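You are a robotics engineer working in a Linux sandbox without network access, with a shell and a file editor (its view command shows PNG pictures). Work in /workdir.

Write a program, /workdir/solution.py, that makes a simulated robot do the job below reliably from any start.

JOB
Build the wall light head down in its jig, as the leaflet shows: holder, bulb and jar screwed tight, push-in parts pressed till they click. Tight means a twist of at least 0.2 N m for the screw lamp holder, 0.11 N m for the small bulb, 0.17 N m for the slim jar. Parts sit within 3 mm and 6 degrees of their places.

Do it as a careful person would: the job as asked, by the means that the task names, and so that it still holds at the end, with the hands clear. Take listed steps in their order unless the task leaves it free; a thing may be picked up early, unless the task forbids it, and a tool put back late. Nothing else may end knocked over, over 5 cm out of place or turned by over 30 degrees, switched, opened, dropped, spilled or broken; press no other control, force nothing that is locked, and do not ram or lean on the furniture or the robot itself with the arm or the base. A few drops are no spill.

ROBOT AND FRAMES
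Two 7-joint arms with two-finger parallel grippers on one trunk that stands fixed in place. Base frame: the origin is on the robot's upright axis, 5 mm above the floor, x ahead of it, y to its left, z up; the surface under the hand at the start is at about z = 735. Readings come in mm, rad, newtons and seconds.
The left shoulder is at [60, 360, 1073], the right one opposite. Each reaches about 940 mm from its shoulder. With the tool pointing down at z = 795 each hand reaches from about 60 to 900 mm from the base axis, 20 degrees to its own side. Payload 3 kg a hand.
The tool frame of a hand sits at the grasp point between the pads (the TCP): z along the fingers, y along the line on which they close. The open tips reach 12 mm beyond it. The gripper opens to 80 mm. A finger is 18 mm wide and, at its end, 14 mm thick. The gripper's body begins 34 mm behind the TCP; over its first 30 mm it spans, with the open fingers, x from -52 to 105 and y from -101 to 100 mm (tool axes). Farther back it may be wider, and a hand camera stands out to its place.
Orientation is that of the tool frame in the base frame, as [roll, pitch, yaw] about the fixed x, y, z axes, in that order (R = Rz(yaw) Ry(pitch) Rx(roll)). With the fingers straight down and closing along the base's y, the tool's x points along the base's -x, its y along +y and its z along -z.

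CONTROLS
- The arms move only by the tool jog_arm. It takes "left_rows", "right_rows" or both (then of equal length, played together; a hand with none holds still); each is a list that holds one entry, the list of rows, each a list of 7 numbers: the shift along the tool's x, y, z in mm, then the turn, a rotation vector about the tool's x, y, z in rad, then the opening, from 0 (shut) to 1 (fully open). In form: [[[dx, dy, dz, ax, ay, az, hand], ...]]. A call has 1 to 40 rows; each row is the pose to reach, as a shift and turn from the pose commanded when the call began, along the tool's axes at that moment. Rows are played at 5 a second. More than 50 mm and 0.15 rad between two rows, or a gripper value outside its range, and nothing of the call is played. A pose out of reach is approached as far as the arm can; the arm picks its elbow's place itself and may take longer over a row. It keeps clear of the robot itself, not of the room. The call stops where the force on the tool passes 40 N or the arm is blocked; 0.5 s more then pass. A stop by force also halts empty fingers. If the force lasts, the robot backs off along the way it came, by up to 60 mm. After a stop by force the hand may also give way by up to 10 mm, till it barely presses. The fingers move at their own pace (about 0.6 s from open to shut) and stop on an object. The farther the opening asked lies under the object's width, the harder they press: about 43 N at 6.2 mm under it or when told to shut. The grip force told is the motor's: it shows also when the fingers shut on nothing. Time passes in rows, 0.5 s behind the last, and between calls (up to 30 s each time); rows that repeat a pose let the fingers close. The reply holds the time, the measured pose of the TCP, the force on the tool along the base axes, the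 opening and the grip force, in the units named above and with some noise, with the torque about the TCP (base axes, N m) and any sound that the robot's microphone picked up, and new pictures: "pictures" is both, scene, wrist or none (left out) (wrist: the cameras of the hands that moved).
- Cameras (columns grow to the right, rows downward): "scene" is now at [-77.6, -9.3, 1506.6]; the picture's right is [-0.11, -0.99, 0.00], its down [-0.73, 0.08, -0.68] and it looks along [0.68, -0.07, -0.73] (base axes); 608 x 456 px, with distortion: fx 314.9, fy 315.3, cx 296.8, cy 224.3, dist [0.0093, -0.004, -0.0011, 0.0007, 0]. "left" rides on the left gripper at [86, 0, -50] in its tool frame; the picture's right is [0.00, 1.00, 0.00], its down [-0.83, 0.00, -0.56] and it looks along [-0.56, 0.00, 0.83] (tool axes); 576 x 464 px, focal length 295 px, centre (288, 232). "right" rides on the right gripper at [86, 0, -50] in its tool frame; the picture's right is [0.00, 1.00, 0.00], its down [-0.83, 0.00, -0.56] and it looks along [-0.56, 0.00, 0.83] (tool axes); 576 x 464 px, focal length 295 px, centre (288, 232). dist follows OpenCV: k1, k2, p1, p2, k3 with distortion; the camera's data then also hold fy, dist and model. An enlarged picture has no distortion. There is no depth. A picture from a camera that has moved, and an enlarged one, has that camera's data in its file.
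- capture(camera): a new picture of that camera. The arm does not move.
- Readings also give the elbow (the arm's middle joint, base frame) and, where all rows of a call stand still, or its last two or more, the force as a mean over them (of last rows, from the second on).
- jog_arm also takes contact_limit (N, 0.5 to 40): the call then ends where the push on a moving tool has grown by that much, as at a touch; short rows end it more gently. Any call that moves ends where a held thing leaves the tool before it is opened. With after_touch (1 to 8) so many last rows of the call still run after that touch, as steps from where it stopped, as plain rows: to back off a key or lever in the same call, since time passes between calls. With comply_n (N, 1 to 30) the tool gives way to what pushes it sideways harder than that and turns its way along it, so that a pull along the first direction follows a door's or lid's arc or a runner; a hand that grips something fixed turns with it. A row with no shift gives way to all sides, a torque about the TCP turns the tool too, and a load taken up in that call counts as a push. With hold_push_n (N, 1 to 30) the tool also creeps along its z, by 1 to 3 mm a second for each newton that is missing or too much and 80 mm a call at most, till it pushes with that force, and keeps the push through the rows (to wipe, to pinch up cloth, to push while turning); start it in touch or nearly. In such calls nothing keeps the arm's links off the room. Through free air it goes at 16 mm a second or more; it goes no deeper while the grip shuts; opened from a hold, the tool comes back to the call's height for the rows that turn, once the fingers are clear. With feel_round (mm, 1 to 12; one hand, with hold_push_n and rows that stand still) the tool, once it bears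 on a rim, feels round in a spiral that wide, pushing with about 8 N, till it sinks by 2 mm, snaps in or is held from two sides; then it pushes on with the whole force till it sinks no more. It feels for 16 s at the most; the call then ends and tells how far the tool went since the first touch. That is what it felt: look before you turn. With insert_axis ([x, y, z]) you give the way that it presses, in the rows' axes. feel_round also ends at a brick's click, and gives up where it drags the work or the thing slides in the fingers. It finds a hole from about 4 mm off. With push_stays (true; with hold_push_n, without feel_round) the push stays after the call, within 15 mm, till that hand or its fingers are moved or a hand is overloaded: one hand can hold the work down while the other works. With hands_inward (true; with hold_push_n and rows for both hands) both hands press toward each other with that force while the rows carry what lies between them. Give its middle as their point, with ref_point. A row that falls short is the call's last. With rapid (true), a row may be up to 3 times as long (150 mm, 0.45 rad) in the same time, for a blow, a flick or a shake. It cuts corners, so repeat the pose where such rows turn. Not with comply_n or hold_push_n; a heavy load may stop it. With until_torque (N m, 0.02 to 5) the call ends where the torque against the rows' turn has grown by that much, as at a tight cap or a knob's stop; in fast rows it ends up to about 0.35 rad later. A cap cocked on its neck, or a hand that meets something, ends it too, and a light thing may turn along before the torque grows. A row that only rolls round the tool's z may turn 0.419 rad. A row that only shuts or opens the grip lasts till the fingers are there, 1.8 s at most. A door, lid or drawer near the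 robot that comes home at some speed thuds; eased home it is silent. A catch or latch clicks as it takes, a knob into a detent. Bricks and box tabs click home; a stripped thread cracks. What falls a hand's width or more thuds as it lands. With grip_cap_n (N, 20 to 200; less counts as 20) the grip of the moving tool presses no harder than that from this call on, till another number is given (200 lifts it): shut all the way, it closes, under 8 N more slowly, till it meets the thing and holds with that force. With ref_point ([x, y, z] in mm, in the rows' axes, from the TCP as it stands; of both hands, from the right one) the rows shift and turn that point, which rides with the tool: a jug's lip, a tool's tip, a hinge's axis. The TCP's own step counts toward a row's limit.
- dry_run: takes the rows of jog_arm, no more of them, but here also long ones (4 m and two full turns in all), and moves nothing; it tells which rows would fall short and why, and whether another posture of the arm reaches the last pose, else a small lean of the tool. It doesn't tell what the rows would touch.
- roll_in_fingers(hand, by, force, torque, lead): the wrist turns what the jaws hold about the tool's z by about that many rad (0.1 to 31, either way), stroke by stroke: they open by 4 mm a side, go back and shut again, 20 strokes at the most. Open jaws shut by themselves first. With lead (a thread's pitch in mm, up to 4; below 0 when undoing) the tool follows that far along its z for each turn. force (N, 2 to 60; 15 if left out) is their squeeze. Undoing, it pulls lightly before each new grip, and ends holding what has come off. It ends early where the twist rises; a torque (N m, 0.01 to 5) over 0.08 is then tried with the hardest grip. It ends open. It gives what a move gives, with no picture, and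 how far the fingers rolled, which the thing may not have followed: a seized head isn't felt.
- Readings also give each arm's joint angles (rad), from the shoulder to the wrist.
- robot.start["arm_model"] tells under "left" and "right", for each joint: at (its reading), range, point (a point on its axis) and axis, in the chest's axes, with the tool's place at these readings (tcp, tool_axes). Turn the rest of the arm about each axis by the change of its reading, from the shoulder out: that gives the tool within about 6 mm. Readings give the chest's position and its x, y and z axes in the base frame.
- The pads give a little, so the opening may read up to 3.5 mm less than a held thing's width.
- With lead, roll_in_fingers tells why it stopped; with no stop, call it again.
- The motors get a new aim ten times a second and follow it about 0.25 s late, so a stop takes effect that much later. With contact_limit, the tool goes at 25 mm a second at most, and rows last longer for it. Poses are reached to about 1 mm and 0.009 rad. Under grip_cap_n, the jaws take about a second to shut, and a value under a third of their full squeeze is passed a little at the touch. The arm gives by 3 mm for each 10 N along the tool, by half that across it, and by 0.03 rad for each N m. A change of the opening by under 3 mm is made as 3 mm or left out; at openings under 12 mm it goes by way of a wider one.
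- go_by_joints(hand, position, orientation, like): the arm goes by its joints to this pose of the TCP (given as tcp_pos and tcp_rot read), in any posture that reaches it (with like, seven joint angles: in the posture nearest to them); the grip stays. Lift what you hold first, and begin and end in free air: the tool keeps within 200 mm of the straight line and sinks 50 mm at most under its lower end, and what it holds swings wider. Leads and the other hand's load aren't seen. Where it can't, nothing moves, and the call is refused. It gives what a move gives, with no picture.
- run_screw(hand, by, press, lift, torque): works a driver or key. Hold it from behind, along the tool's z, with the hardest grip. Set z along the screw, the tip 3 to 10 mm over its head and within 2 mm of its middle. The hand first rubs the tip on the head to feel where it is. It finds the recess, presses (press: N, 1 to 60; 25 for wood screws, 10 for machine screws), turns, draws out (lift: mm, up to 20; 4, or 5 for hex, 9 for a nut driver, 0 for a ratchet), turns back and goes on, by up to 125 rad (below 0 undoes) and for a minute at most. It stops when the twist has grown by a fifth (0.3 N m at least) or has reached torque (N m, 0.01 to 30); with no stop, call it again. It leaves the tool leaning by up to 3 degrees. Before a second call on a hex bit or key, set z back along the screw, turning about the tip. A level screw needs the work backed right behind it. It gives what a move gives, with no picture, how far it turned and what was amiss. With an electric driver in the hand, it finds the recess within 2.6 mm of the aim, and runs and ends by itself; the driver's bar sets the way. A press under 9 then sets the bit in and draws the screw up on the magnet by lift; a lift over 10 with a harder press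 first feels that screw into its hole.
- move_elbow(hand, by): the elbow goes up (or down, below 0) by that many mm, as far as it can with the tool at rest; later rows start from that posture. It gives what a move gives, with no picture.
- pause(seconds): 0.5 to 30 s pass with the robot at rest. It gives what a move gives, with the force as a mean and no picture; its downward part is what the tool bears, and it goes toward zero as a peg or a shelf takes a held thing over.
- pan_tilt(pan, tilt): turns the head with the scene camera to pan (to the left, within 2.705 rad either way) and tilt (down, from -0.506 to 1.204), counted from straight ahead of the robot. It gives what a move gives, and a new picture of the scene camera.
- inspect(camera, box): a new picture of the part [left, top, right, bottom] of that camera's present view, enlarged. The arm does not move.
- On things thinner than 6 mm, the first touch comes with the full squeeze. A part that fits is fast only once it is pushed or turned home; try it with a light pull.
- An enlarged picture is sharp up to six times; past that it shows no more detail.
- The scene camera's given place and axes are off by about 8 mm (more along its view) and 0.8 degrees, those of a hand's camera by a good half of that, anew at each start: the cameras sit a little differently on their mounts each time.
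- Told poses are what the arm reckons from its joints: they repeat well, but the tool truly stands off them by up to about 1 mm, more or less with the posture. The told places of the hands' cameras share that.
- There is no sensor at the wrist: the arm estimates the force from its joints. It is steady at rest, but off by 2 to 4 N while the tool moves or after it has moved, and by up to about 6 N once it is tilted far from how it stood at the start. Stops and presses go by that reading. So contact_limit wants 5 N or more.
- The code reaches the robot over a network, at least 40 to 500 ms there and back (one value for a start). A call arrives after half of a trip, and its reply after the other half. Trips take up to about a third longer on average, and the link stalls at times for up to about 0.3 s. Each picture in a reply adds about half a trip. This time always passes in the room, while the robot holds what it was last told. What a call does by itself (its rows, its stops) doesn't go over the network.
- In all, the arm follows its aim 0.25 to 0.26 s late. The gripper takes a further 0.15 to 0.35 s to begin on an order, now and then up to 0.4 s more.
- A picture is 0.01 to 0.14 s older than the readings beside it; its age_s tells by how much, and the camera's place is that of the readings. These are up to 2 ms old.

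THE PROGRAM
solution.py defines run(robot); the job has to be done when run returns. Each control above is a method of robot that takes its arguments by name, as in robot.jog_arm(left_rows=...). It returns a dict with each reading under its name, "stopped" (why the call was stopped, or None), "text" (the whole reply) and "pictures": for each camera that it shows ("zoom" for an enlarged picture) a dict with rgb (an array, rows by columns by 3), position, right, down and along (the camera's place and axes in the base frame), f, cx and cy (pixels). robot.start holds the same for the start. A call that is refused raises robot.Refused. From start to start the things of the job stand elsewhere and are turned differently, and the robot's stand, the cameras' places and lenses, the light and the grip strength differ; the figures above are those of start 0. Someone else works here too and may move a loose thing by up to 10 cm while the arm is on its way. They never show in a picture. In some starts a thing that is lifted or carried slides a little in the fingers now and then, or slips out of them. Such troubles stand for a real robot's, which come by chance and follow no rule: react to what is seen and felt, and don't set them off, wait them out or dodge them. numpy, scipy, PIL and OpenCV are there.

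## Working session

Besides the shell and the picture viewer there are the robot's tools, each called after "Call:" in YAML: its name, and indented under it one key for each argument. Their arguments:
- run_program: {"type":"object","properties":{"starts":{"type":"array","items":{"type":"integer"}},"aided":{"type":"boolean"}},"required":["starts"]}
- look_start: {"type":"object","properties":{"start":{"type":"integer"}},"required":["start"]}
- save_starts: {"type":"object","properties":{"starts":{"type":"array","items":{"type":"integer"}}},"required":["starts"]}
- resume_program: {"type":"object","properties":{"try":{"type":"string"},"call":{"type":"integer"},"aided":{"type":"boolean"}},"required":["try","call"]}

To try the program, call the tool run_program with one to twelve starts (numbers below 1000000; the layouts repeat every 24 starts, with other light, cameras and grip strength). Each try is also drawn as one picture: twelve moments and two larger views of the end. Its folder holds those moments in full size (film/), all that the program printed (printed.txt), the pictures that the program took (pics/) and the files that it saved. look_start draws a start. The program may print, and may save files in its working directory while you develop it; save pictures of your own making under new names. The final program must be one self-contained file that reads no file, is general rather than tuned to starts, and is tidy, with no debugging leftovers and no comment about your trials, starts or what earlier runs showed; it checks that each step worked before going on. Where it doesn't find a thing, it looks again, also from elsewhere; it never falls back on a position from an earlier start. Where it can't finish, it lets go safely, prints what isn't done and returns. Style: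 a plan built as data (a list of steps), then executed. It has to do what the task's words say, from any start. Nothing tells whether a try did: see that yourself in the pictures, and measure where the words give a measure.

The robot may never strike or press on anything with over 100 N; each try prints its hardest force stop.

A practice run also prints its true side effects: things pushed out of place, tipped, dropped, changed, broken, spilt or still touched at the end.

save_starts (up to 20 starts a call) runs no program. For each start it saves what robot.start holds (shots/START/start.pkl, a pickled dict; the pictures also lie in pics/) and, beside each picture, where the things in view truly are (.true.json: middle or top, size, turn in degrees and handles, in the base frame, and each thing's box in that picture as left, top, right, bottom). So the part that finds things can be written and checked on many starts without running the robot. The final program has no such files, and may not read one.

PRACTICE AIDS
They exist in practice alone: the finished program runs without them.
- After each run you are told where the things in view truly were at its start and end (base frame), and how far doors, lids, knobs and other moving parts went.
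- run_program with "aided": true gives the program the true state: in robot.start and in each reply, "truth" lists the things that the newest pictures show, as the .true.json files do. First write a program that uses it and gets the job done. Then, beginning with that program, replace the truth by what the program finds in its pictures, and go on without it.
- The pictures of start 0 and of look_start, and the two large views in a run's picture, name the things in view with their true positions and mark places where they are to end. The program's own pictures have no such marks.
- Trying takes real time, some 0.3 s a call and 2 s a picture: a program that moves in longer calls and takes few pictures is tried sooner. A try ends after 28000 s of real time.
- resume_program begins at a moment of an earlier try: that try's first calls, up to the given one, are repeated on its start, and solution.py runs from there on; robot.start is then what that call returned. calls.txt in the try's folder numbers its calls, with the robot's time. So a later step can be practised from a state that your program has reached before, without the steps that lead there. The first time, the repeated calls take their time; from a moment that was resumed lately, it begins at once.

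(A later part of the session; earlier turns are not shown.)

Call:
run_program:
  starts: [102,103,111,113,115,116,118,134]

```text
start 102: the program ran to its end; ended at 2237 s after 1297 calls; force stops 0; side effects: none; picture: runs/030_start102/film.png
truly, at the start (base frame, mm): lamp jig middle [576.0, -37.0, 794.0], turned -143.0 degrees; cone hood middle [606.0, 354.0, 829.0], turned -89.0 degrees; centring disc middle [633.0, 188.0, 764.0], turned 71.0 degrees; centring disc middle [519.0, 231.0, 764.0], turned 97.0 degrees; spacer tube middle [462.0, 345.0, 776.0], turned -115.0 degrees; drilled lid middle [459.0, 408.0, 762.0], turned -87.0 degrees; sealing sleeve middle [410.0, 295.0, 765.0], turned -89.0 degrees; bracket pipe middle [725.0, -248.0, 808.0], turned -20.0 degrees; wall plate middle [537.0, -402.0, 804.0], turned -89.0 degrees; screw lamp holder middle [385.0, 172.0, 768.0], turned 55.0 degrees; small bulb middle [432.0, 242.0, 770.0], turned 10.0 degrees; slim jar middle [678.0, -415.0, 780.0], turned 55.0 degrees; trim collar middle [529.0, -226.0, 767.0], turned -89.0 degrees; lever connector middle [383.0, -236.0, 752.0], turned 10.0 degrees; lever connector middle [593.0, -365.0, 761.0], turned -27.0 degrees; bracket cover middle [405.0, -448.0, 770.0], turned -25.0 degrees
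truly, at the end (base frame, mm): lamp jig middle [576.0, -37.0, 794.0], turned -143.0 degrees; cone hood middle [584.0, -30.0, 838.0], turned -144.0 degrees; centring disc middle [585.0, -31.0, 825.0], turned 50.0 degrees; centring disc middle [584.0, -31.0, 889.0], turned 81.0 degrees; spacer tube middle [584.0, -30.0, 857.0], turned -180.0 degrees; sealing sleeve middle [584.0, -31.0, 913.0], turned -127.0 degrees; bracket pipe middle [565.0, -45.0, 870.0], turned -143.0 degrees; wall plate middle [518.0, -81.0, 865.0], turned -143.0 degrees; screw lamp holder middle [584.0, -31.0, 921.0], turned -113.0 degrees; small bulb middle [584.0, -31.0, 951.0], turned 75.0 degrees; slim jar middle [584.0, -31.0, 950.0], turned 27.0 degrees; trim collar middle [584.0, -31.0, 931.0], turned -115.0 degrees; bracket cover middle [529.0, -73.0, 869.0], turned -143.0 degrees; cable bush middle [521.0, -61.0, 892.0], turned 75.0 degrees; lamp stack board middle [525.0, 291.0, 770.0], turned -89.0 degrees; lamp body board middle [555.0, -303.0, 760.0], turned -89.0 degrees
The wall light is built.
step 16 t 2237 cpu 392 MB 398

start 103: the program ran to its end; ended at 2256 s after 1335 calls; force stops 0; side effects: none; picture: runs/030_start103/film.png
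truly, at the start (base frame, mm): lamp jig middle [651.0, -6.0, 780.0], turned -19.0 degrees; cone hood middle [660.0, 417.0, 815.0], turned -90.0 degrees; centring disc middle [725.0, 280.0, 750.0], turned -10.0 degrees; centring disc middle [552.0, 228.0, 750.0], turned 168.0 degrees; spacer tube middle [555.0, 316.0, 762.0], turned 3.0 degrees; drilled lid middle [429.0, 213.0, 746.0], turned 179.0 degrees; sealing sleeve middle [442.0, 363.0, 751.0], turned -94.0 degrees; bracket pipe middle [687.0, -233.0, 795.0], turned 177.0 degrees; wall plate middle [542.0, -342.0, 790.0], turned -92.0 degrees; screw lamp holder middle [541.0, 469.0, 754.0], turned -71.0 degrees; small bulb middle [449.0, 486.0, 756.0], turned -30.0 degrees; slim jar middle [528.0, -283.0, 766.0], turned -143.0 degrees; trim collar middle [543.0, -166.0, 753.0], turned -92.0 degrees; lever connector middle [499.0, -387.0, 744.0], turned -92.0 degrees; lever connector middle [667.0, -356.0, 747.0], turned -81.0 degrees; bracket cover middle [418.0, -374.0, 756.0], turned 6.0 degrees
truly, at the end (base frame, mm): lamp jig middle [651.0, -6.0, 780.0], turned -19.0 degrees; cone hood middle [642.0, -3.0, 824.0], turned -108.0 degrees; centring disc middle [642.0, -3.0, 811.0], turned -33.0 degrees; centring disc middle [642.0, -3.0, 875.0], turned 157.0 degrees; spacer tube middle [642.0, -4.0, 843.0], turned -25.0 degrees; bracket pipe middle [665.0, -11.0, 856.0], turned -18.0 degrees; wall plate middle [721.0, -29.0, 851.0], turned -18.0 degrees; screw lamp holder middle [642.0, -3.0, 907.0], turned 40.0 degrees; slim jar middle [642.0, -3.0, 936.0], turned 21.0 degrees; trim collar middle [642.0, -4.0, 917.0], turned -151.0 degrees; bracket cover middle [708.0, -25.0, 855.0], turned -18.0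 degrees; cable bush middle [704.0, -38.0, 878.0], turned -137.0 degrees; locking peg middle [724.0, -10.0, 868.0], turned -8.0 degrees; lamp stack board middle [578.0, 355.0, 756.0], turned -90.0 degrees; lamp body board middle [565.0, -245.0, 746.0], turned -92.0 degrees
The wall light is built.
step 16 t 2256 cpu 373 MB 419

start 111: the program ran to its end; ended at 1758 s after 1191 calls; force stops 0; side effects: none; picture: runs/030_start111/film.png
truly, at the start (base frame, mm): lamp jig middle [621.0, -11.0, 782.0], turned 94.0 degrees; cone hood middle [622.0, 356.0, 818.0], turned -89.0 degrees; centring disc middle [689.0, 161.0, 752.0], turned -57.0 degrees; centring disc middle [531.0, 209.0, 752.0], turned -89.0 degrees; spacer tube middle [522.0, 340.0, 764.0], turned 121.0 degrees; drilled lid middle [508.0, 412.0, 750.0], turned 156.0 degrees; sealing sleeve middle [457.0, 300.0, 753.0], turned 159.0 degrees; bracket pipe middle [680.0, -283.0, 797.0], turned 99.0 degrees; wall plate middle [548.0, -432.0, 792.0], turned -85.0 degrees; screw lamp holder middle [419.0, 374.0, 761.0], turned -89.0 degrees; small bulb middle [366.0, 183.0, 749.0], turned -122.0 degrees; slim jar middle [676.0, -412.0, 790.0], turned -85.0 degrees; trim collar middle [494.0, -223.0, 755.0], turned 87.0 degrees; lever connector middle [372.0, -239.0, 743.0], turned 179.0 degrees; lever connector middle [477.0, -384.0, 749.0], turned -15.0 degrees; bracket cover middle [575.0, -371.0, 762.0], turned 111.0 degrees
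truly, at the end (base frame, mm): lamp jig middle [621.0, -11.0, 782.0], turned 94.0 degrees; cone hood middle [621.0, -21.0, 827.0], turned -87.0 degrees; centring disc middle [621.0, -21.0, 814.0], turned -71.0 degrees; centring disc middle [621.0, -22.0, 877.0], turned -112.0 degrees; spacer tube middle [621.0, -21.0, 845.0], turned 49.0 degrees; sealing sleeve middle [622.0, -21.0, 901.0], turned 168.0 degrees; bracket pipe middle [619.0, 2.0, 858.0], turned 94.0 degrees; wall plate middle [615.0, 62.0, 853.0], turned 94.0 degrees; slim jar middle [621.0, -21.0, 938.0], turned 46.0 degrees; trim collar middle [621.0, -21.0, 919.0], turned 149.0 degrees; bracket cover middle [616.0, 48.0, 857.0], turned 94.0 degrees; cable bush middle [630.0, 49.0, 881.0], turned -120.0 degrees; lamp stack board middle [541.0, 292.0, 758.0], turned -89.0 degrees; lamp body board middle [558.0, -333.0, 748.0], turned -85.0 degrees
The wall light is built.
step 16 t 1758 cpu 349 MB 413

start 113: the program ran to its end; ended at 2152 s after 1256 calls; force stops 0; side effects: none; picture: runs/030_start113/film.png
truly, at the start (base frame, mm): lamp jig middle [705.0, 120.0, 789.0], turned 161.0 degrees; cone hood middle [720.0, 446.0, 824.0], turned -90.0 degrees; centring disc middle [755.0, 299.0, 759.0], turned -97.0 degrees; centring disc middle [626.0, 301.0, 759.0], turned -90.0 degrees; spacer tube middle [511.0, 454.0, 771.0], turned 165.0 degrees; drilled lid middle [593.0, 474.0, 757.0], turned -90.0 degrees; sealing sleeve middle [602.0, 413.0, 760.0], turned -16.0 degrees; bracket pipe middle [815.0, -129.0, 802.0], turned -54.0 degrees; wall plate middle [619.0, -304.0, 799.0], turned -90.0 degrees; screw lamp holder middle [528.0, 515.0, 763.0], turned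 40.0 degrees; small bulb middle [492.0, 323.0, 765.0], turned -129.0 degrees; slim jar middle [749.0, -296.0, 797.0], turned -90.0 degrees; trim collar middle [649.0, -96.0, 762.0], turned 143.0 degrees; lever connector middle [471.0, -130.0, 752.0], turned -180.0 degrees; lever connector middle [474.0, -216.0, 753.0], turned -180.0 degrees; bracket cover middle [624.0, -234.0, 769.0], turned -90.0 degrees
truly, at the end (base frame, mm): lamp jig middle [705.0, 120.0, 789.0], turned 161.0 degrees; cone hood middle [714.0, 117.0, 833.0], turned -109.0 degrees; centring disc middle [715.0, 117.0, 884.0], turned -139.0 degrees; centring disc middle [715.0, 117.0, 820.0], turned -106.0 degrees; spacer tube middle [714.0, 117.0, 852.0], turned 121.0 degrees; drilled lid middle [714.0, 117.0, 902.0], turned -123.0 degrees; sealing sleeve middle [714.0, 117.0, 908.0], turned -44.0 degrees; bracket pipe middle [692.0, 125.0, 865.0], turned 162.0 degrees; wall plate middle [636.0, 144.0, 860.0], turned 162.0 degrees; small bulb middle [714.0, 117.0, 946.0], turned -55.0 degrees; slim jar middle [714.0, 117.0, 945.0], turned 7.0 degrees; trim collar middle [714.0, 117.0, 926.0], turned 165.0 degrees; bracket cover middle [649.0, 139.0, 864.0], turned 162.0 degrees; lamp body board middle [639.0, -206.0, 755.0], turned -90.0 degrees; lamp stack board middle [638.0, 384.0, 765.0], turned -90.0 degrees
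The wall light is built.
step 16 t 2152 cpu 355 MB 403

start 115: the program ran to its end; ended at 1847 s after 1217 calls; force stops 0; side effects: none; picture: runs/030_start115/film.png
truly, at the start (base frame, mm): lamp jig middle [506.0, 74.0, 786.0], turned -24.0 degrees; cone hood middle [575.0, 421.0, 821.0], turned -85.0 degrees; centring disc middle [696.0, 296.0, 752.0], turned -135.0 degrees; centring disc middle [509.0, 278.0, 756.0], turned -171.0 degrees; spacer tube middle [598.0, 335.0, 768.0], turned -132.0 degrees; drilled lid middle [446.0, 437.0, 753.0], turned -85.0 degrees; sealing sleeve middle [375.0, 372.0, 757.0], turned 73.0 degrees; bracket pipe middle [769.0, -195.0, 792.0], turned -78.0 degrees; wall plate middle [558.0, -360.0, 796.0], turned -81.0 degrees; screw lamp holder middle [388.0, 290.0, 759.0], turned 73.0 degrees; small bulb middle [409.0, 201.0, 755.0], turned -39.0 degrees; slim jar middle [678.0, -358.0, 772.0], turned 70.0 degrees; trim collar middle [526.0, -187.0, 758.0], turned -81.0 degrees; lever connector middle [416.0, -123.0, 747.0], turned 104.0 degrees; lever connector middle [457.0, -263.0, 753.0], turned -86.0 degrees; bracket cover middle [552.0, -290.0, 766.0], turned -81.0 degrees
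truly, at the end (base frame, mm): lamp jig middle [506.0, 74.0, 786.0], turned -24.0 degrees; cone hood middle [497.0, 78.0, 830.0], turned -114.0 degrees; centring disc middle [497.0, 78.0, 817.0], turned -166.0 degrees; centring disc middle [498.0, 78.0, 881.0], turned 162.0 degrees; spacer tube middle [497.0, 78.0, 849.0], turned -155.0 degrees; bracket pipe middle [519.0, 69.0, 862.0], turned -23.0 degrees; wall plate middle [574.0, 45.0, 856.0], turned -23.0 degrees; slim jar middle [497.0, 78.0, 942.0], turned 57.0 degrees; trim collar middle [497.0, 78.0, 923.0], turned -65.0 degrees; bracket cover middle [561.0, 51.0, 861.0], turned -23.0 degrees; locking peg middle [578.0, 65.0, 874.0], turned 169.0 degrees; lamp body board middle [562.0, -260.0, 751.0], turned -81.0 degrees; lamp stack board middle [499.0, 352.0, 761.0], turned -85.0 degrees
The wall light is built.
step 16 t 1847 cpu 375 MB 416

start 116: the program ran to its end; ended at 2160 s after 1443 calls; force stops 0; side effects: none; picture: runs/030_start116/film.png
truly, at the start (base frame, mm): lamp jig middle [627.0, 118.0, 791.0], turned -86.0 degrees; cone hood middle [676.0, 477.0, 827.0], turned -90.0 degrees; centring disc middle [721.0, 332.0, 761.0], turned 66.0 degrees; centring disc middle [598.0, 305.0, 761.0], turned -173.0 degrees; spacer tube middle [578.0, 411.0, 773.0], turned -87.0 degrees; drilled lid middle [549.0, 505.0, 759.0], turned -90.0 degrees; sealing sleeve middle [461.0, 452.0, 762.0], turned -115.0 degrees; bracket pipe middle [785.0, -95.0, 806.0], turned 67.0 degrees; wall plate middle [615.0, -277.0, 801.0], turned -86.0 degrees; screw lamp holder middle [483.0, 531.0, 765.0], turned -114.0 degrees; small bulb middle [434.0, 308.0, 761.0], turned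 -174.0 degrees; slim jar middle [784.0, -237.0, 777.0], turned 61.0 degrees; trim collar middle [598.0, -102.0, 764.0], turned -86.0 degrees; lever connector middle [499.0, -87.0, 768.0], turned -86.0 degrees; lever connector middle [457.0, -139.0, 755.0], turned -176.0 degrees; bracket cover middle [615.0, -207.0, 771.0], turned -86.0 degrees
truly, at the end (base frame, mm): lamp jig middle [627.0, 118.0, 791.0], turned -86.0 degrees; cone hood middle [627.0, 128.0, 836.0], turned -85.0 degrees; centring disc middle [626.0, 128.0, 823.0], turned 40.0 degrees; centring disc middle [627.0, 128.0, 886.0], turned 166.0 degrees; spacer tube middle [627.0, 128.0, 854.0], turned -140.0 degrees; drilled lid middle [627.0, 128.0, 904.0], turned -139.0 degrees; bracket pipe middle [628.0, 104.0, 867.0], turned -85.0 degrees; wall plate middle [633.0, 45.0, 862.0], turned -85.0 degrees; slim jar middle [627.0, 128.0, 947.0], turned 54.0 degrees; trim collar middle [627.0, 128.0, 928.0], turned -52.0 degrees; bracket cover middle [632.0, 59.0, 866.0], turned -86.0 degrees; cable bush middle [618.0, 58.0, 890.0], turned 59.0 degrees; lamp stack board middle [595.0, 415.0, 767.0], turned -90.0 degrees; lamp body board middle [628.0, -178.0, 757.0], turned -86.0 degrees
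The wall light is built.
step 16 t 2160 cpu 436 MB 420

start 118: the program ran to its end; ended at 2139 s after 1268 calls; force stops 0; side effects: none; picture: runs/030_start118/film.png
truly, at the start (base frame, mm): lamp jig middle [586.0, 5.0, 787.0], turned 61.0 degrees; cone hood middle [632.0, 368.0, 822.0], turned -90.0 degrees; centring disc middle [630.0, 234.0, 757.0], turned -19.0 degrees; centring disc middle [517.0, 237.0, 757.0], turned -2.0 degrees; spacer tube middle [540.0, 332.0, 769.0], turned 151.0 degrees; drilled lid middle [466.0, 438.0, 754.0], turned 27.0 degrees; sealing sleeve middle [415.0, 286.0, 758.0], turned 146.0 degrees; bracket pipe middle [740.0, -258.0, 799.0], turned -90.0 degrees; wall plate middle [545.0, -372.0, 797.0], turned -87.0 degrees; screw lamp holder middle [383.0, 431.0, 756.0], turned -137.0 degrees; small bulb middle [390.0, 119.0, 752.0], turned 38.0 degrees; slim jar middle [679.0, -383.0, 773.0], turned 148.0 degrees; trim collar middle [531.0, -197.0, 759.0], turned -87.0 degrees; lever connector middle [620.0, -269.0, 754.0], turned -57.0 degrees; lever connector middle [431.0, -387.0, 754.0], turned -43.0 degrees; bracket cover middle [547.0, -302.0, 767.0], turned -87.0 degrees
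truly, at the end (base frame, mm): lamp jig middle [586.0, 5.0, 787.0], turned 61.0 degrees; cone hood middle [581.0, -4.0, 831.0], turned -119.0 degrees; centring disc middle [581.0, -4.0, 818.0], turned -43.0 degrees; centring disc middle [581.0, -4.0, 882.0], turned -9.0 degrees; spacer tube middle [581.0, -4.0, 850.0], turned 114.0 degrees; drilled lid middle [581.0, -4.0, 899.0], turned -33.0 degrees; bracket pipe middle [592.0, 17.0, 863.0], turned 62.0 degrees; wall plate middle [621.0, 70.0, 857.0], turned 62.0 degrees; slim jar middle [582.0, -3.0, 942.0], turned 11.0 degrees; trim collar middle [581.0, -3.0, 923.0], turned -86.0 degrees; lever connector middle [600.0, 63.0, 847.0], turned -118.0 degrees; bracket cover middle [614.0, 57.0, 862.0], turned 62.0 degrees; cable bush middle [626.0, 51.0, 885.0], turned -154.0 degrees; locking peg middle [603.0, 76.0, 875.0], turned -118.0 degrees; lamp stack board middle [550.0, 307.0, 762.0], turned -90.0 degrees; lamp body board middle [560.0, -273.0, 752.0], turned -87.0 degrees
The wall light is built.
step 16 t 2138 cpu 345 MB 407

start 134: the program ran to its end; ended at 2100 s after 1223 calls; force stops 0; side effects: none; picture: runs/030_start134/film.png
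truly, at the start (base frame, mm): lamp jig middle [554.0, -101.0, 783.0], turned -42.0 degrees; cone hood middle [692.0, 265.0, 818.0], turned -94.0 degrees; centring disc middle [784.0, 79.0, 749.0], turned -70.0 degrees; centring disc middle [658.0, 122.0, 753.0], turned 155.0 degrees; spacer tube middle [572.0, 226.0, 765.0], turned -94.0 degrees; drilled lid middle [567.0, 302.0, 751.0], turned -94.0 degrees; sealing sleeve middle [520.0, 221.0, 754.0], turned 91.0 degrees; bracket pipe middle [795.0, -394.0, 789.0], turned -95.0 degrees; wall plate middle [557.0, -479.0, 793.0], turned -91.0 degrees; screw lamp holder middle [492.0, 302.0, 762.0], turned -94.0 degrees; small bulb middle [461.0, 114.0, 759.0], turned 94.0 degrees; slim jar middle [687.0, -474.0, 791.0], turned -91.0 degrees; trim collar middle [556.0, -303.0, 756.0], turned -91.0 degrees; lever connector middle [428.0, -376.0, 750.0], turned -177.0 degrees; lever connector middle [493.0, -526.0, 745.0], turned -90.0 degrees; bracket cover middle [524.0, -412.0, 763.0], turned 103.0 degrees
truly, at the end (base frame, mm): lamp jig middle [554.0, -101.0, 783.0], turned -42.0 degrees; cone hood middle [547.0, -94.0, 827.0], turned -132.0 degrees; centring disc middle [547.0, -94.0, 878.0], turned -139.0 degrees; centring disc middle [546.0, -94.0, 814.0], turned 129.0 degrees; spacer tube middle [546.0, -94.0, 846.0], turned -126.0 degrees; drilled lid middle [547.0, -94.0, 896.0], turned -131.0 degrees; sealing sleeve middle [547.0, -95.0, 902.0], turned 83.0 degrees; bracket pipe middle [564.0, -110.0, 859.0], turned -42.0 degrees; wall plate middle [609.0, -150.0, 854.0], turned -41.0 degrees; screw lamp holder middle [547.0, -94.0, 909.0], turned -151.0 degrees; small bulb middle [547.0, -95.0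, 940.0], turned 32.0 degrees; slim jar middle [547.0, -95.0, 939.0], turned 33.0 degrees; trim collar middle [547.0, -94.0, 920.0], turned -104.0 degrees; bracket cover middle [598.0, -140.0, 858.0], turned -42.0 degrees; cable bush middle [589.0, -151.0, 881.0], turned 105.0 degrees; lamp stack board middle [606.0, 209.0, 759.0], turned -94.0 degrees
The wall light is built.
step 16 t 2100 cpu 337 MB 410
```

```bash
cd /workdir && cat tr && ./tr 030
```

```text
#!/usr/bin/env python3
# tr runprefix : per start, per step: troubles and sounds
import sys,re,glob,collections
for f in sorted(glob.glob(f'/workdir/runs/{sys.argv[1]}*/log.txt'),key=lambda f:int(f.split('start')[1].split('/')[0])):
    steps=collections.OrderedDict(); cur='look'
    for l in open(f):
        m=re.search(r'===== step (\d+) (\w+)',l)
        if m: cur=m[1]+m[2][:4]
        ev=steps.setdefault(cur,[])
        m=re.search(r'TROUBLE (\w+) (.*)',l)
        if m and m[1]!='carry_out': ev.append(m[1]+':'+re.sub(r'the |stopped in row \d+ \(\w+ hand\): |; the commanded.*| \(the readings.*?\)|force on the tool passed its ','',m[2])[:70])
        m=re.search(r"'heard': '([^']*)",l)
        if m and (len(sys.argv)>2 or m[1]!='snap'): ev.append(m[1].upper())
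        elif re.search(r"STOP.*passed its limit at (\d+)",l): ev.append('F'+re.search(r"limit at (\d+)",l)[1])
        for w in ('lay_down','WOULD MEET','press_home','screw_home','CRASH','push_aside'):
            if re.search(r'^ *\d+ +'+w,l): ev.append(w)
        if 'leant' in l: ev.append('LEANT')
        if ' probed ' in l: ev.append('probe')
    out=[]
    for k,ev in steps.items():
        c=collections.Counter(ev)
        if c['probe']<=1: del c['probe']
        if c: out.append(k+' '+', '.join(a+(f' x{n}' if n>1 else '') for a,n in c.items()))
    print(f.split('/')[-2][4:],' | '.join(out))
start102 9conn take:fingers did not close on connector as they should, press_home | 11grom lay_down | 13pin probe x9, press_home | 16coll press_home
start103 look lay_down | 8conn press_home | 9conn take:connector is no longer where it was, press_home | 10cove insert:there is no free way for right hand x4, lay_down | 13pin press_home | 15jar screw_home | 16coll press_home
start111 9conn press_home | 10cove WOULD MEET | 11grom lay_down | 13pin press_home | 16coll press_home
start113 look lay_down | 3disc take:disc is no longer where it was | 6slee probe x2 | 9conn press_home | 12plat probe x2 | 13pin lay_down, press_home | 15jar screw_home | 16coll press_home
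start115 6slee probe x10, press_home | 9conn press_home | 13pin press_home | 16coll press_home
start116 look lay_down | 0hood insert:hood slipped out of left hand, probe x49, insert:hood did not find its seat | 9conn press_home | 11grom probe x2 | 12plat pick_up:plate slipped out of right hand | 13pin lay_down, press_home | 16coll press_home
start118 9conn press_home | 13pin press_home | 15jar WOULD MEET, screw_home | 16coll press_home
start134 look lay_down | 9conn press_home | 13pin press_home | 16coll press_home
```

View /workdir/runs/030_start116/film.png

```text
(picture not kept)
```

```bash
cd /workdir && for d in runs/030_*; do echo $d snaps $(grep -c "'heard': 'snap" $d/log.txt) tight $(grep -c "rose to the torque asked" $d/texts.txt) other $(grep -o "'heard': '[^']*" $d/log.txt | grep -v snap | sort | uniq -c); done; cat lg; ./lg 030_start116 0 | cut -c1-190 | grep -v -e ' res ' -e ' probe ' | head -120
```

```text
runs/030_start102 snaps 6 tight 3 other
runs/030_start103 snaps 6 tight 3 other
runs/030_start111 snaps 6 tight 3 other
runs/030_start113 snaps 6 tight 3 other
runs/030_start115 snaps 6 tight 3 other
runs/030_start116 snaps 6 tight 3 other
runs/030_start118 snaps 6 tight 3 other
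runs/030_start134 snaps 6 tight 3 other
#!/bin/bash
# lg run [from-step-regex] : compact log
awk -v s="===== step ${2:-0} " 'index($0,s){p=1} p' /workdir/runs/$1/log.txt | grep -vE "${3:- find |ELBOW|# move_elbow|so far.: .[0-9]+, the hardest at [0-9]+ N.. F| res |probe ->|contact_limit.: 7. +F|watch -> True|^ *[0-9]+ +(locate|study|carry_out|pick_up|take|line_up|let_go|is_home|advance) }" | sed -E 's/^ +//; s/  +/ /g' | cut -c1-${4:-200}
152 ===== step 0 hood t=155 cpu=147
164 m003 hood 3 share 0.90 moved [-0.2 -0.7 0.2] 0.0deg
164 pick -> (0.03 left <676.5 478.0 888.0|0.1 0.0 120.3> (G(w9.8 t-0 z136) 23.80 <0.0 0.0 0.0|0.0 0.0 0.0>))
167 m004 hood 1 share 0.88 moved [-0.1 0.2 0.1] 0.2deg
173 grip left 0 -> 9.70 33.00
174 insert (0.01 left <626.7 129.0 896.9|-0.1 0.2 124.0> 0.00) hood
176 # DROP jog_arm stopped in row 13 (left hand): the held thing left the tool; the commanded pose is now the measured one 0.00 62.30
176 TROUBLE insert the hood slipped out of the left hand
176 look_for hood hood
220 m005 hood 3 share 0.72 moved [-0.1 -0.7 0.3] 0.0deg
220 pick -> (0.79 left <671.0 315.2 858.1|-32.8 12.6 167.6> (G(w9.8 t-0 z136) 23.80 <0.0 0.0 0.0|0.0 0.0 0.0>))
224 m006 hood 1 share 0.78 moved [-0.1 0.4 -0.3] 0.2deg
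229 grip left 0 -> 9.30 32.60
230 insert (0.02 left <626.7 128.6 896.4|0.3 0.1 78.9> 0.00) hood
238 m007 hood 4 share 0.77 moved [ 0. 0. -0.2] 0.4deg
238 m008 hood 4 share 0.77 moved [ 0. 0. -0.2] 0.4deg
238 m009 hood 4 share 0.77 moved [-0. 0.1 -0.3] 0.4deg
243 m010 hood 4 share 0.78 moved [-0. 0.3 0.2] 0.1deg
243 m011 hood 4 share 0.78 moved [-0. 0.3 0.2] 0.1deg
243 m012 hood 4 share 0.77 moved [-0. 0.3 0.1] 0.1deg
248 m013 hood 4 share 0.76 moved [-0. -0. 0.3] 0.2deg
248 m014 hood 4 share 0.76 moved [-0. -0. 0.3] 0.2deg
248 m015 hood 4 share 0.76 moved [-0. -0. 0.3] 0.1deg
248 lower hood left 0.00
251 # jog_arm left {'contact_limit': 7} touch F [ 0.2 -1.7 0.3] w 9.50
251 probed <-0.6 0.2 16.6|0.2 0.0 -0.2>
252 # jog_arm left {'contact_limit': 9} touch F [-0.3 0.6 -0.2] w 9.50
252 probed <-0.4 0.1 16.6|-0.1 -0.0 -0.2>
257 # jog_arm left {'contact_limit': 7} touch F [ 2. 0.7 -0.4] w 9.50
257 probed <0.8 -0.0 18.1|-0.1 -0.0 -0.2>
258 # jog_arm left {'contact_limit': 9} touch F [-0.9 1.1 -0.3] w 9.50
258 probed <1.4 0.1 18.1|-0.1 -0.1 -0.2>
263 # jog_arm left {'contact_limit': 7} touch F [ 0.2 1.2 -0.1] w 9.50
263 probed <0.2 1.0 16.2|0.1 0.1 -0.1>
264 # jog_arm left {'contact_limit': 9} touch F [0. 1.2 1. ] w 9.50
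264 probed <0.3 1.3 16.1|0.1 0.2 0.0>
266 # jog_arm left {'contact_limit': 7} touch F [-0.3 1.3 1. ] w 9.50
266 probed <-0.1 1.3 16.2|0.1 -0.1 0.1>
267 # jog_arm left {'contact_limit': 9} touch F [-2. 0.9 0.1] w 9.30
267 probed <0.1 2.5 15.6|0.3 -0.4 0.0>
272 # jog_arm left {'contact_limit': 7} touch F [-1.6 0. 0.7] w 9.30
272 probed <-1.5 -0.5 17.6|-0.4 0.1 0.1>
273 # jog_arm left {'contact_limit': 9} touch F [0.5 1.8 1.8] w 9.30
273 probed <-1.7 -0.5 17.9|0.1 0.2 -0.4>
278 # jog_arm left {'contact_limit': 7} touch F [-0.3 1.5 0.7] w 9.30
278 probed <-0.9 -1.0 17.7|0.0 0.1 0.1>
279 # jog_arm left {'contact_limit': 9} touch F [-0.1 1. 0.4] w 9.30
279 probed <-0.8 -1.1 17.6|-0.1 -0.0 0.1>
281 # jog_arm left {'contact_limit': 7} touch F [0.4 1. 0.1] w 9.30
281 probed <1.1 -0.5 17.3|0.3 -0.1 0.2>
282 # jog_arm left {'contact_limit': 9} touch F [0.9 0.2 1.5] w 9.30
282 probed <0.8 -0.1 17.3|0.4 -0.0 0.2>
284 # jog_arm left {'contact_limit': 7} touch F [-0.5 1.2 -0.5] w 9.30
284 probed <0.3 -0.9 17.3|-0.4 -0.2 -5.2>
285 # jog_arm left {'contact_limit': 9} touch F [1.2 1.4 0.8] w 9.30
285 probed <0.0 -0.9 17.3|-0.3 0.1 -5.2>
287 # jog_arm left {'contact_limit': 7} touch F [1.3 2. 0.9] w 9.30
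287 probed <-0.2 0.4 17.2|0.1 0.0 4.8>
288 # jog_arm left {'contact_limit': 9} touch F [0.1 1. 2. ] w 9.30
288 probed <-0.5 0.7 17.1|0.1 0.0 4.8>
292 # jog_arm left {'contact_limit': 7} touch F [0.6 1.6 0.4] w 9.30
292 probed <-0.4 -0.7 17.2|-0.2 -0.1 -9.9>
293 # jog_arm left {'contact_limit': 9} touch F [0.5 0.7 1. ] w 9.30
293 probed <0.3 -0.1 17.1|0.1 0.0 -9.9>
297 # jog_arm left {'contact_limit': 7} touch F [0. 1.2 0. ] w 9.30
297 probed <-0.4 0.1 17.0|0.1 -0.0 10.1>
298 # jog_arm left {'contact_limit': 9} touch F [-0.3 0.3 0.9] w 9.30
298 probed <-0.7 0.5 17.0|0.1 -0.0 10.1>
302 # jog_arm left {'contact_limit': 7} touch F [-0.5 0.2 1.1] w 9.30
302 probed <-0.1 -0.1 17.1|-0.1 0.0 -14.9>
303 # jog_arm left {'contact_limit': 9} touch F [-1.9 2.6 -0.7] w 9.30
303 probed <-0.2 0.0 17.1|-0.2 -0.0 -14.9>
308 # jog_arm left {'contact_limit': 7} touch F [-0.1 0.3 0.6] w 9.30
308 probed <0.3 0.7 17.0|0.1 -0.1 15.0>
309 # jog_arm left {'contact_limit': 9} touch F [-0.1 0.3 0.1] w 9.30
309 probed <0.2 0.4 16.9|0.1 -0.1 15.0>
311 # jog_arm left {'contact_limit': 7} touch F [-0.7 0.5 -0.2] w 9.30
311 probed <-0.8 -0.3 16.9|-0.1 0.2 -20.0>
312 # jog_arm left {'contact_limit': 9} touch F [-0.7 1.2 0. ] w 9.30
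312 probed <-0.9 -0.2 16.8|-0.1 0.2 -19.9>
314 # jog_arm left {'contact_limit': 7} touch F [0.7 0.3 0.1] w 9.30
314 probed <0.5 -0.8 16.7|-0.4 -0.0 19.9>
315 # jog_arm left {'contact_limit': 9} touch F [-1.1 0.9 0.6] w 9.30
315 probed <0.3 -0.2 16.7|-0.1 0.0 19.8>
317 # jog_arm left {'contact_limit': 7} touch F [0.2 0.7 1.2] w 9.30
317 probed <0.2 0.8 16.6|0.3 0.1 -24.8>
318 # jog_arm left {'contact_limit': 9} touch F [-1.2 1.3 1.4] w 9.30
318 probed <0.4 0.4 16.5|0.2 -0.1 -24.8>
323 # jog_arm left {'contact_limit': 7} touch F [-0.9 0.5 0.2] w 9.30
323 probed <-0.8 0.4 16.3|-0.0 0.2 25.0>
324 # jog_arm left {'contact_limit': 9} touch F [-0.6 0.5 1.7] w 9.30
324 probed <-0.8 -0.3 16.3|-0.2 0.2 25.0>
329 # jog_arm left {'contact_limit': 7} touch F [-0.1 0.6 0.2] w 9.30
329 probed <-0.3 0.2 16.5|-0.1 -0.0 -30.2>
330 # jog_arm left {'contact_limit': 9} touch F [0.5 0.5 0.5] w 9.30
330 probed <-0.6 0.3 16.5|-0.2 0.1 -30.1>
335 # jog_arm left {'contact_limit': 7} touch F [-1. 1.7 0. ] w 9.30
335 probed <0.3 0.4 16.1|-0.1 -0.1 30.2>
336 # jog_arm left {'contact_limit': 9} touch F [0.1 0.7 0.4] w 9.30
336 probed <0.2 0.3 16.1|-0.1 -0.1 29.7>
338 # jog_arm left {'contact_limit': 7} touch F [-0.4 1.8 1.9] w 9.30
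338 probed <0.2 0.3 16.2|0.3 -0.2 -35.0>
339 # jog_arm left {'contact_limit': 9} touch F [-0.6 1.8 1.9] w 9.30
339 probed <-0.2 -0.1 16.2|0.1 -0.1 -35.0>
342 # jog_arm left {'contact_limit': 7} touch F [-1.5 2.5 -0.5] w 9.30
342 probed <-1.0 0.2 16.0|0.0 0.3 35.1>
343 # jog_arm left {'contact_limit': 9} touch F [-0.7 1.8 1.7] w 9.30
343 probed <-0.5 -0.0 16.0|0.2 0.4 35.1>
348 # jog_arm left {'contact_limit': 7} touch F [0.7 1.3 0.4] w 9.30
348 probed <0.7 0.8 16.0|-0.0 -0.3 -40.0>
349 # jog_arm left {'contact_limit': 9} touch F [-0.7 2.1 0.5] w 9.30
349 probed <0.6 0.3 15.9|-0.1 -0.2 -39.9>
353 # jog_arm left {'contact_limit': 7} touch F [-0.4 0.4 -0.3] w 9.30
353 probed <-1.2 0.8 15.9|0.3 0.2 40.2>
354 # jog_arm left {'contact_limit': 9} touch F [-1.6 1.7 1.4] w 9.30
354 probed <-0.8 0.7 16.0|-0.1 0.1 40.0>
359 # jog_arm left {'contact_limit': 7} touch F [-0.8 1.5 0.9] w 9.30
359 probed <0.1 -0.5 15.7|-0.1 0.0 44.9>
360 # jog_arm left {'contact_limit': 9} touch F [0.3 1.7 0.7] w 9.30
360 probed <-0.0 0.0 15.5|-0.1 0.0 44.9>
```

```bash
cd /workdir && awk '$1>=359 && $1<=420' runs/030_start116/log.txt | grep -v -e ' res ' -e 'watch' | sed -E 's/^ +//; s/  +/ /g' | cut -c1-170 | head -60; grep -n -A8 '"hood"' src/20_parts.py | head -40; grep -n -B1 -A8 '"jig"' src/20_parts.py | head -40
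```

```text
359 # jog_arm left {'contact_limit': 7} touch F [-0.8 1.5 0.9] w 9.30
359 probe -> 18.70
359 probed <0.1 -0.5 15.7|-0.1 0.0 44.9>
360 # jog_arm left {'contact_limit': 9} touch F [0.3 1.7 0.7] w 9.30
360 probe -> 18.50
360 probed <-0.0 0.0 15.5|-0.1 0.0 44.9>
361 TROUBLE insert the hood did not find its seat
361 advance hood 2
361 insert (0.03 left <628.0 129.1 896.6|0.1 0.9 169.1> 0.00) hood
365 line_up hood left (0 0 78)
369 m016 hood 4 share 0.88 moved [-5.8 0.8 2.5] 5.6deg
369 m017 hood 4 share 0.88 moved [-5.8 0.8 2.5] 5.6deg
369 m018 hood 4 share 0.87 moved [-5.8 0.8 2.4] 5.6deg
374 m019 hood 4 share 0.89 moved [ 0.1 -0.1 0.2] 0.1deg
374 m020 hood 4 share 0.89 moved [ 0.1 -0.1 0.2] 0.1deg
374 m021 hood 4 share 0.89 moved [ 0. -0.1 0.1] 0.0deg
375 probe -> 0.21
375 line_up hood left (0 0 47)
379 m022 hood 4 share 0.91 moved [-0.2 0.4 0.4] 0.1deg
379 m023 hood 4 share 0.91 moved [-0.2 0.4 0.4] 0.1deg
379 m024 hood 4 share 0.91 moved [-0.2 0.3 0.3] 0.0deg
379 lower hood left 0.00
381 probe -> 3.19
381 probed <0.4 0.2 0.2|0.1 -0.0 0.1>
381 let_go left 4 [-4.1 0.8 49.8]
382 grip left 13.80 -> 14.20 0.00
383 advance hood 2
383 is_home hood hood
391 m025 hood 4 share 0.91 moved [-0. -1.1 0.2] 0.1deg
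391 verify 0.00 <0.7 -0.2 -0.1|-0.0 -0.0 0.1>
391 ===== step 1 disc t=448 cpu=214
391 carry_out disc
391 advance disc 3
391 locate disc <function Builder.advance.<locals>.<lambda> at 0x7f25babcff60>
391 pick -> (11.66 left <598.2 306.0 771.9|0.2 0.1 130.7> (G(w26 t-0 z20) 40.00 <0.0 0.0 0.0|0.0 0.0 0.0>))
391 pick -> (11.65 left <721.6 333.7 771.8|0.0 0.3 132.7> (G(w26 t-0 z20) 40.00 <0.0 0.0 0.0|0.0 0.0 0.0>))
391 study disc
402 m026 disc 3 share 0.89 moved [ 1.4 1.5 -0. ] 0.2deg
402 pick -> (11.65 left <722.9 335.3 771.8|0.1 0.0 134.6> (G(w26 t-0 z20) 40.00 <0.0 0.0 0.0|0.0 0.0 0.0>))
402 pick_up (11.65 left <722.9 335.3 771.8|0.1 0.0 134.6> (G(w26 t-0 z20) 40.00 <0.0 0.0 0.0|0.0 0.0 0.0>)) disc
402 take left disc G(w26 t-0 z20) 40.00 <0.0 0.0 0.0|0.0 0.0 0.0>
406 m027 disc 1 share 0.90 moved [ 0.1 0.1 -0.1] 0.1deg
409 probe -> 0.61
410 grip left 0 -> 24.90 32.70
411 advance disc 3
411 insert (11.58 left <626.2 127.7 833.3|-0.1 0.3 109.4> 44.80) disc
415 line_up disc left (0 0 107)
419 m028 disc 4 share 0.83 moved [0.2 0.1 0.8] 0.1deg
419 m029 disc 4 share 0.83 moved [0.2 0.1 0.8] 0.1deg
419 m030 disc 4 share 0.83 moved [0.2 0.1 0.8] 0.1deg
20:    "hood": Shape(Lathe(BLACK, [(0, 24), (8, 24), (62, 50), (62, 52), (0, 52)]),
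21-                  Lathe(STEEL, [(0, 52), (4.9, 52), (4.9, 148.5), (3.7, 150), (0, 150)]),
22-                  Block(BLACK, (-7, 7), (-7, 7), (1.6, 27)), Block(BLACK, (-5.5, 5.5), (-5.5, 5.5), (0, 1.6)),
23-                  step=2.5),
24-    "disc": Shape(Lathe(WHITE, [(5.6, 0), (40.5, 0), (41.9, 1.5), (41.9, 4.6), (40.5, 6), (13, 6), (13, 20),
25-                                (6.8, 20), (5.6, 19)]), marks=[Mark(5.6, 19)]),
26-    "spacer": Shape(Lathe(GREY, [(6.8, 0), (9.95, 0), (9.95, 44), (6.8, 44), (5.6, 43), (5.6, 1)]),
27-                    marks=[Mark(5.6, 43)], step=1.5),
28-    "lid": Shape(Lathe(BRASS, [(6.2, 0.2), (25.9, 0.2), (25.9, 15), (24, 15), (23, 14), (23, 3), (6.2, 3)]),
--
65:    "jig": [UPRIGHT], "leaflet": [turn(0.51 * Y)], "hood": [UPRIGHT], "pipe": [UPRIGHT], "left board": [UPRIGHT],
66-    "right board": [UPRIGHT], "plate": [UPRIGHT], "disc": [UPRIGHT], "collar": [UPRIGHT], "cover": [UPRIGHT],
67-    "lid": [UPRIGHT], "sleeve": [UPRIGHT, FLAT], "bulb": [UPRIGHT, turn(78 * DEG * X)], "holder": [UPRIGHT, FLAT],
68-    "spacer": [UPRIGHT, FLAT], "connector": [UPRIGHT, FLAT, turn(PI / 2 * Y)],
69-    "grommet": [UPRIGHT, FLAT], "pin": [UPRIGHT, FLAT, UPSIDE_DOWN], "jar": [UPRIGHT, FLAT],
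70-}
71-TWO_ENDED = ("spacer", "sleeve")
72-# The least turn about its axis after which a part is the same, and the least after which it looks much the same.
73:SYMMETRY = {"hood": PI / 2, "connector": PI}
74-LIKENESS = {"pipe": 8 * DEG, "connector": PI / 4, "cover": PI / 2, "plate": PI}
75-
76-
77-def twins(thing, upturned=True):
78-    """The poses in which a thing looks much as it does in its present one."""
79-    whole = SYMMETRY.get(thing.name, 2 * PI)
80-    least = LIKENESS.get(thing.name, whole)
81-    turns = [spin * Z for spin in np.arange(least, whole - 0.01, least)]
82:    if upturned and thing.name not in (*TWO_ENDED, "hood"):
83-        turns += [PI * X, PI * Y] if thing.name in ("cover", "plate") else [PI * X]
84-    return [thing.place @ turn_about(thing.shape.core, vector) for vector in turns]
6-BOARD = 9.0
7:PLATFORMS = {"jig": 18.0, "left board": BOARD, "right board": BOARD}
8-SHAPES = {
9:    "jig": Shape(Block(STEEL, (-80, 100), (-70, 70), (2.3, 10)), Block(WOOD, (-78, 98), (-68, 68), (10, 18)),
10-                 tube(WHITE, 42.3, 44.4, 18, 58), *fence(WOOD, (-7.4, 7.4), (-7.4, 7.4), (18, 36), 8.8),
11-                 Lathe(WOOD, POST, (66.8, 39.8)), Lathe(WOOD, POST, (66.8, -39.8)), step=4),
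12-    "leaflet": Shape(Block(WHITE, (0, 3), (-210, 210), (0, 297)), step=12),
13-    "left board": Shape(Block(WOOD, (-75, 195), (-237, 73), (-BOARD, 0)), tube(WHITE, 42.3, 44.4, 0, 40),
14-                        tube(WOOD, 7.5, 15, 0, 16, (140, -195)), step=4),
15-    "right board": Shape(Block(WOOD, (-234, 36), (-135, 175), (-BOARD, 0)),
16-                         *fence(WOOD, (0, 12.7), (-51, 51), (0, 20), 8),
17-                         *fence(WOOD, (-206.6, -191.4), (-112.4, -91.2), (0, 10), 8),
--
64-ATTITUDES = {
65:    "jig": [UPRIGHT], "leaflet": [turn(0.51 * Y)], "hood": [UPRIGHT], "pipe": [UPRIGHT], "left board": [UPRIGHT],
66-    "right board": [UPRIGHT], "plate": [UPRIGHT], "disc": [UPRIGHT], "collar": [UPRIGHT], "cover": [UPRIGHT],
67-    "lid": [UPRIGHT], "sleeve": [UPRIGHT, FLAT], "bulb": [UPRIGHT, turn(78 * DEG * X)], "holder": [UPRIGHT, FLAT],
68-    "spacer": [UPRIGHT, FLAT], "connector": [UPRIGHT, FLAT, turn(PI / 2 * Y)],
69-    "grommet": [UPRIGHT, FLAT], "pin": [UPRIGHT, FLAT, UPSIDE_DOWN], "jar": [UPRIGHT, FLAT],
70-}
71-TWO_ENDED = ("spacer", "sleeve")
72-# The least turn about its axis after which a part is the same, and the least after which it looks much the same.
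73-SYMMETRY = {"hood": PI / 2, "connector": PI}
```

View /workdir/runs/030_start116/m/015.jpg

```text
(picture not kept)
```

```bash
cd /workdir && ./lg 030_start103 10 | cut -c1-170 | awk '/===== step 11/{exit} {print}' | head -70
```

```text
827 ===== step 10 cover t=1343 cpu=264
841 m122 cover 3 share 0.75 moved [0.6 0.4 0.9] 0.8deg
841 pick -> (1.96 right <420.2 -376.3 768.6|5.4 24.2 -170.6> (G(w70 t24 z33) 80.00 <0.0 0.0 0.0|0.0 0.0 0.0>))
844 m123 cover 1 share 0.70 moved [0. 0.3 0. ] 0.4deg
850 grip right 0 -> 69.60 35.90
851 insert (0.33 right <709.3 -25.6 870.0|7.4 22.9 161.9> 0.00) cover
853 TROUBLE insert there is no free way for the right hand
853 insert (2.33 right <709.3 -25.6 870.0|7.4 22.9 161.9> 0.00) cover
853 TROUBLE insert there is no free way for the right hand
853 insert (4.33 right <709.3 -25.6 870.0|7.4 22.9 161.9> 0.00) cover
853 TROUBLE insert there is no free way for the right hand
853 insert (6.33 right <709.3 -25.6 870.0|7.4 22.9 161.9> 0.00) cover
853 TROUBLE insert there is no free way for the right hand
853 put_away cover right
853 pick -> (1.23 right <631.5 -201.8 773.0|0.0 16.0 -0.0> (G(w70 t-16 z32) 80.00 <0.0 0.0 0.0|0.0 0.0 0.0>))
853 pick -> (1.75 right <642.7 -208.4 783.6|-4.0 6.9 30.0> (G(w18.8 t-8 z43) 32.80 <0.0 0.0 0.0|0.0 0.0 0.0>))
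853 pick -> (1.38 right <629.0 -200.4 773.0|-13.9 -8.0 120.0> (G(w70 t-16 z32) 80.00 <0.0 0.0 0.0|0.0 0.0 0.0>))
853 pick -> (1.63 right <629.0 -187.6 783.6|-2.1 -7.7 165.0> (G(w18.8 t-8 z43) 32.80 <0.0 0.0 0.0|0.0 0.0 0.0>))
853 pick -> (1.60 right <617.1 -195.4 783.6|5.7 -5.7 -135.0> (G(w18.8 t-8 z43) 32.80 <0.0 0.0 0.0|0.0 0.0 0.0>))
853 pick -> (1.20 right <630.7 -203.3 773.0|13.9 8.0 -60.0> (G(w70 t-16 z32) 80.00 <0.0 0.0 0.0|0.0 0.0 0.0>))
853 pick -> (1.23 right <630.5 -231.8 773.0|0.0 16.0 -0.0> (G(w70 t-16 z32) 80.00 <0.0 0.0 0.0|0.0 0.0 0.0>))
853 pick -> (1.81 right <641.7 -238.4 783.7|-4.0 6.9 30.0> (G(w18.8 t-8 z43) 32.80 <0.0 0.0 0.0|0.0 0.0 0.0>))
853 pick -> (1.36 right <628.0 -230.4 773.0|-13.9 -8.0 120.0> (G(w70 t-16 z32) 80.00 <0.0 0.0 0.0|0.0 0.0 0.0>))
853 pick -> (1.63 right <628.1 -217.4 783.7|-4.0 -6.9 150.0> (G(w18.8 t-8 z43) 32.80 <0.0 0.0 0.0|0.0 0.0 0.0>))
853 pick -> (1.60 right <616.3 -225.5 783.7|6.9 -4.0 -120.0> (G(w18.8 t-8 z43) 32.80 <0.0 0.0 0.0|0.0 0.0 0.0>))
853 pick -> (1.20 right <629.7 -233.2 773.0|13.9 8.0 -60.0> (G(w70 t-16 z32) 80.00 <0.0 0.0 0.0|0.0 0.0 0.0>))
853 pick -> (1.24 right <660.9 -262.9 773.1|0.0 16.0 -0.0> (G(w70 t-16 z32) 80.00 <0.0 0.0 0.0|0.0 0.0 0.0>))
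853 pick -> (1.90 right <672.1 -269.4 783.7|-4.0 6.9 30.0> (G(w18.8 t-8 z43) 32.80 <0.0 0.0 0.0|0.0 0.0 0.0>))
853 pick -> (1.32 right <658.4 -261.4 773.1|-13.9 -8.0 120.0> (G(w70 t-16 z32) 80.00 <0.0 0.0 0.0|0.0 0.0 0.0>))
853 pick -> (1.61 right <658.4 -248.6 783.7|-2.1 -7.7 165.0> (G(w18.8 t-8 z43) 32.80 <0.0 0.0 0.0|0.0 0.0 0.0>))
853 pick -> (1.97 right <646.4 -256.3 783.7|4.0 -6.9 -150.0> (G(w18.8 t-8 z43) 32.80 <0.0 0.0 0.0|0.0 0.0 0.0>))
853 pick -> (1.83 left <495.7 16.1 774.6|-6.9 -4.0 120.0> (G(w18.8 t-8 z43) 32.80 <0.0 0.0 0.0|0.0 0.0 0.0>))
853 pick -> (1.68 right <483.1 22.6 774.6|-2.1 -7.7 165.0> (G(w18.8 t-8 z43) 32.80 <0.0 0.0 0.0|0.0 0.0 0.0>))
853 pick -> (1.75 right <471.4 14.7 774.6|6.9 -4.0 -120.0> (G(w18.8 t-8 z43) 32.80 <0.0 0.0 0.0|0.0 0.0 0.0>))
853 pick -> (1.61 right <484.7 -66.0 774.6|4.0 6.9 -30.0> (G(w18.8 t-8 z43) 32.80 <0.0 0.0 0.0|0.0 0.0 0.0>))
853 pick -> (1.81 right <483.1 -50.1 763.9|-13.9 -8.0 120.0> (G(w70 t-16 z32) 80.00 <0.0 0.0 0.0|0.0 0.0 0.0>))
853 pick -> (1.70 right <483.2 -37.2 774.6|-4.0 -6.9 150.0> (G(w18.8 t-8 z43) 32.80 <0.0 0.0 0.0|0.0 0.0 0.0>))
853 pick -> (1.90 right <471.4 -45.3 774.6|6.9 -4.0 -120.0> (G(w18.8 t-8 z43) 32.80 <0.0 0.0 0.0|0.0 0.0 0.0>))
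853 pick -> (1.76 left <526.3 46.2 774.6|-7.7 -2.1 105.0> (G(w18.8 t-8 z43) 32.80 <0.0 0.0 0.0|0.0 0.0 0.0>))
853 pick -> (1.44 right <512.7 38.4 763.9|-0.0 -16.0 180.0> (G(w70 t-16 z32) 80.00 <0.0 0.0 0.0|0.0 0.0 0.0>))
853 put_down -> (1.27 right <631.0 -231.8 773.8|-0.2 24.2 -179.9> None)
853 lay_down (1.27 right <631.0 -231.8 773.8|-0.2 24.2 -179.9> None)
857 grip right 80 -> 79.50 0.00
868 m124 cover 3 share 0.76 moved [ 0.6 -0.4 -0.3] 0.6deg
868 pick -> (1.22 right <631.8 -232.1 773.0|-0.1 15.5 -0.2> (G(w70 t-16 z32) 80.00 <0.0 0.0 0.0|0.0 0.0 0.0>))
871 m125 cover 1 share 0.85 moved [0.7 0.5 0. ] 0.5deg
874 grip right 0 -> 69.60 35.60
875 insert (0.13 right <708.4 -25.0 869.1|4.9 15.3 -18.3> 0.00) cover
884 m126 cover 4 share 0.72 moved [0.1 0.8 0. ] 0.2deg
884 m127 cover 4 share 0.72 moved [0.1 0.8 0. ] 0.2deg
884 m128 cover 4 share 0.72 moved [0.1 0.8 0.1] 0.1deg
889 m129 cover 4 share 0.70 moved [ 0.3 -0.2 -0.7] 0.1deg
889 m130 cover 4 share 0.70 moved [ 0.3 -0.2 -0.7] 0.1deg
889 m131 cover 4 share 0.70 moved [ 0.3 -0.1 -0.7] 0.1deg
894 m132 cover 4 share 0.75 moved [-0.5 0.1 -0.1] 0.1deg
894 m133 cover 4 share 0.75 moved [-0.5 0.1 -0.1] 0.1deg
894 m134 cover 4 share 0.75 moved [-0.4 0.1 -0.1] 0.1deg
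894 lower cover right 0.00
896 # jog_arm right {'contact_limit': 7} touch F [-1.8 0.7 3.6] w 69.60
896 probed <0.1 0.4 1.1|0.1 0.0 -0.2>
896 press cover right
897 # jog_arm right {'contact_limit': 15} touch {'heard': 'snap'} F [-2.2 0.7 2.5] w 69.60
898 grip right 74 -> 73.60 0.10
907 m135 cover 4 share 0.75 moved [-0.3 -1.1 0.2] 0.6deg
907 verify 0.00 <-0.1 -0.0 -0.1|-0.4 -0.1 0.2>
```

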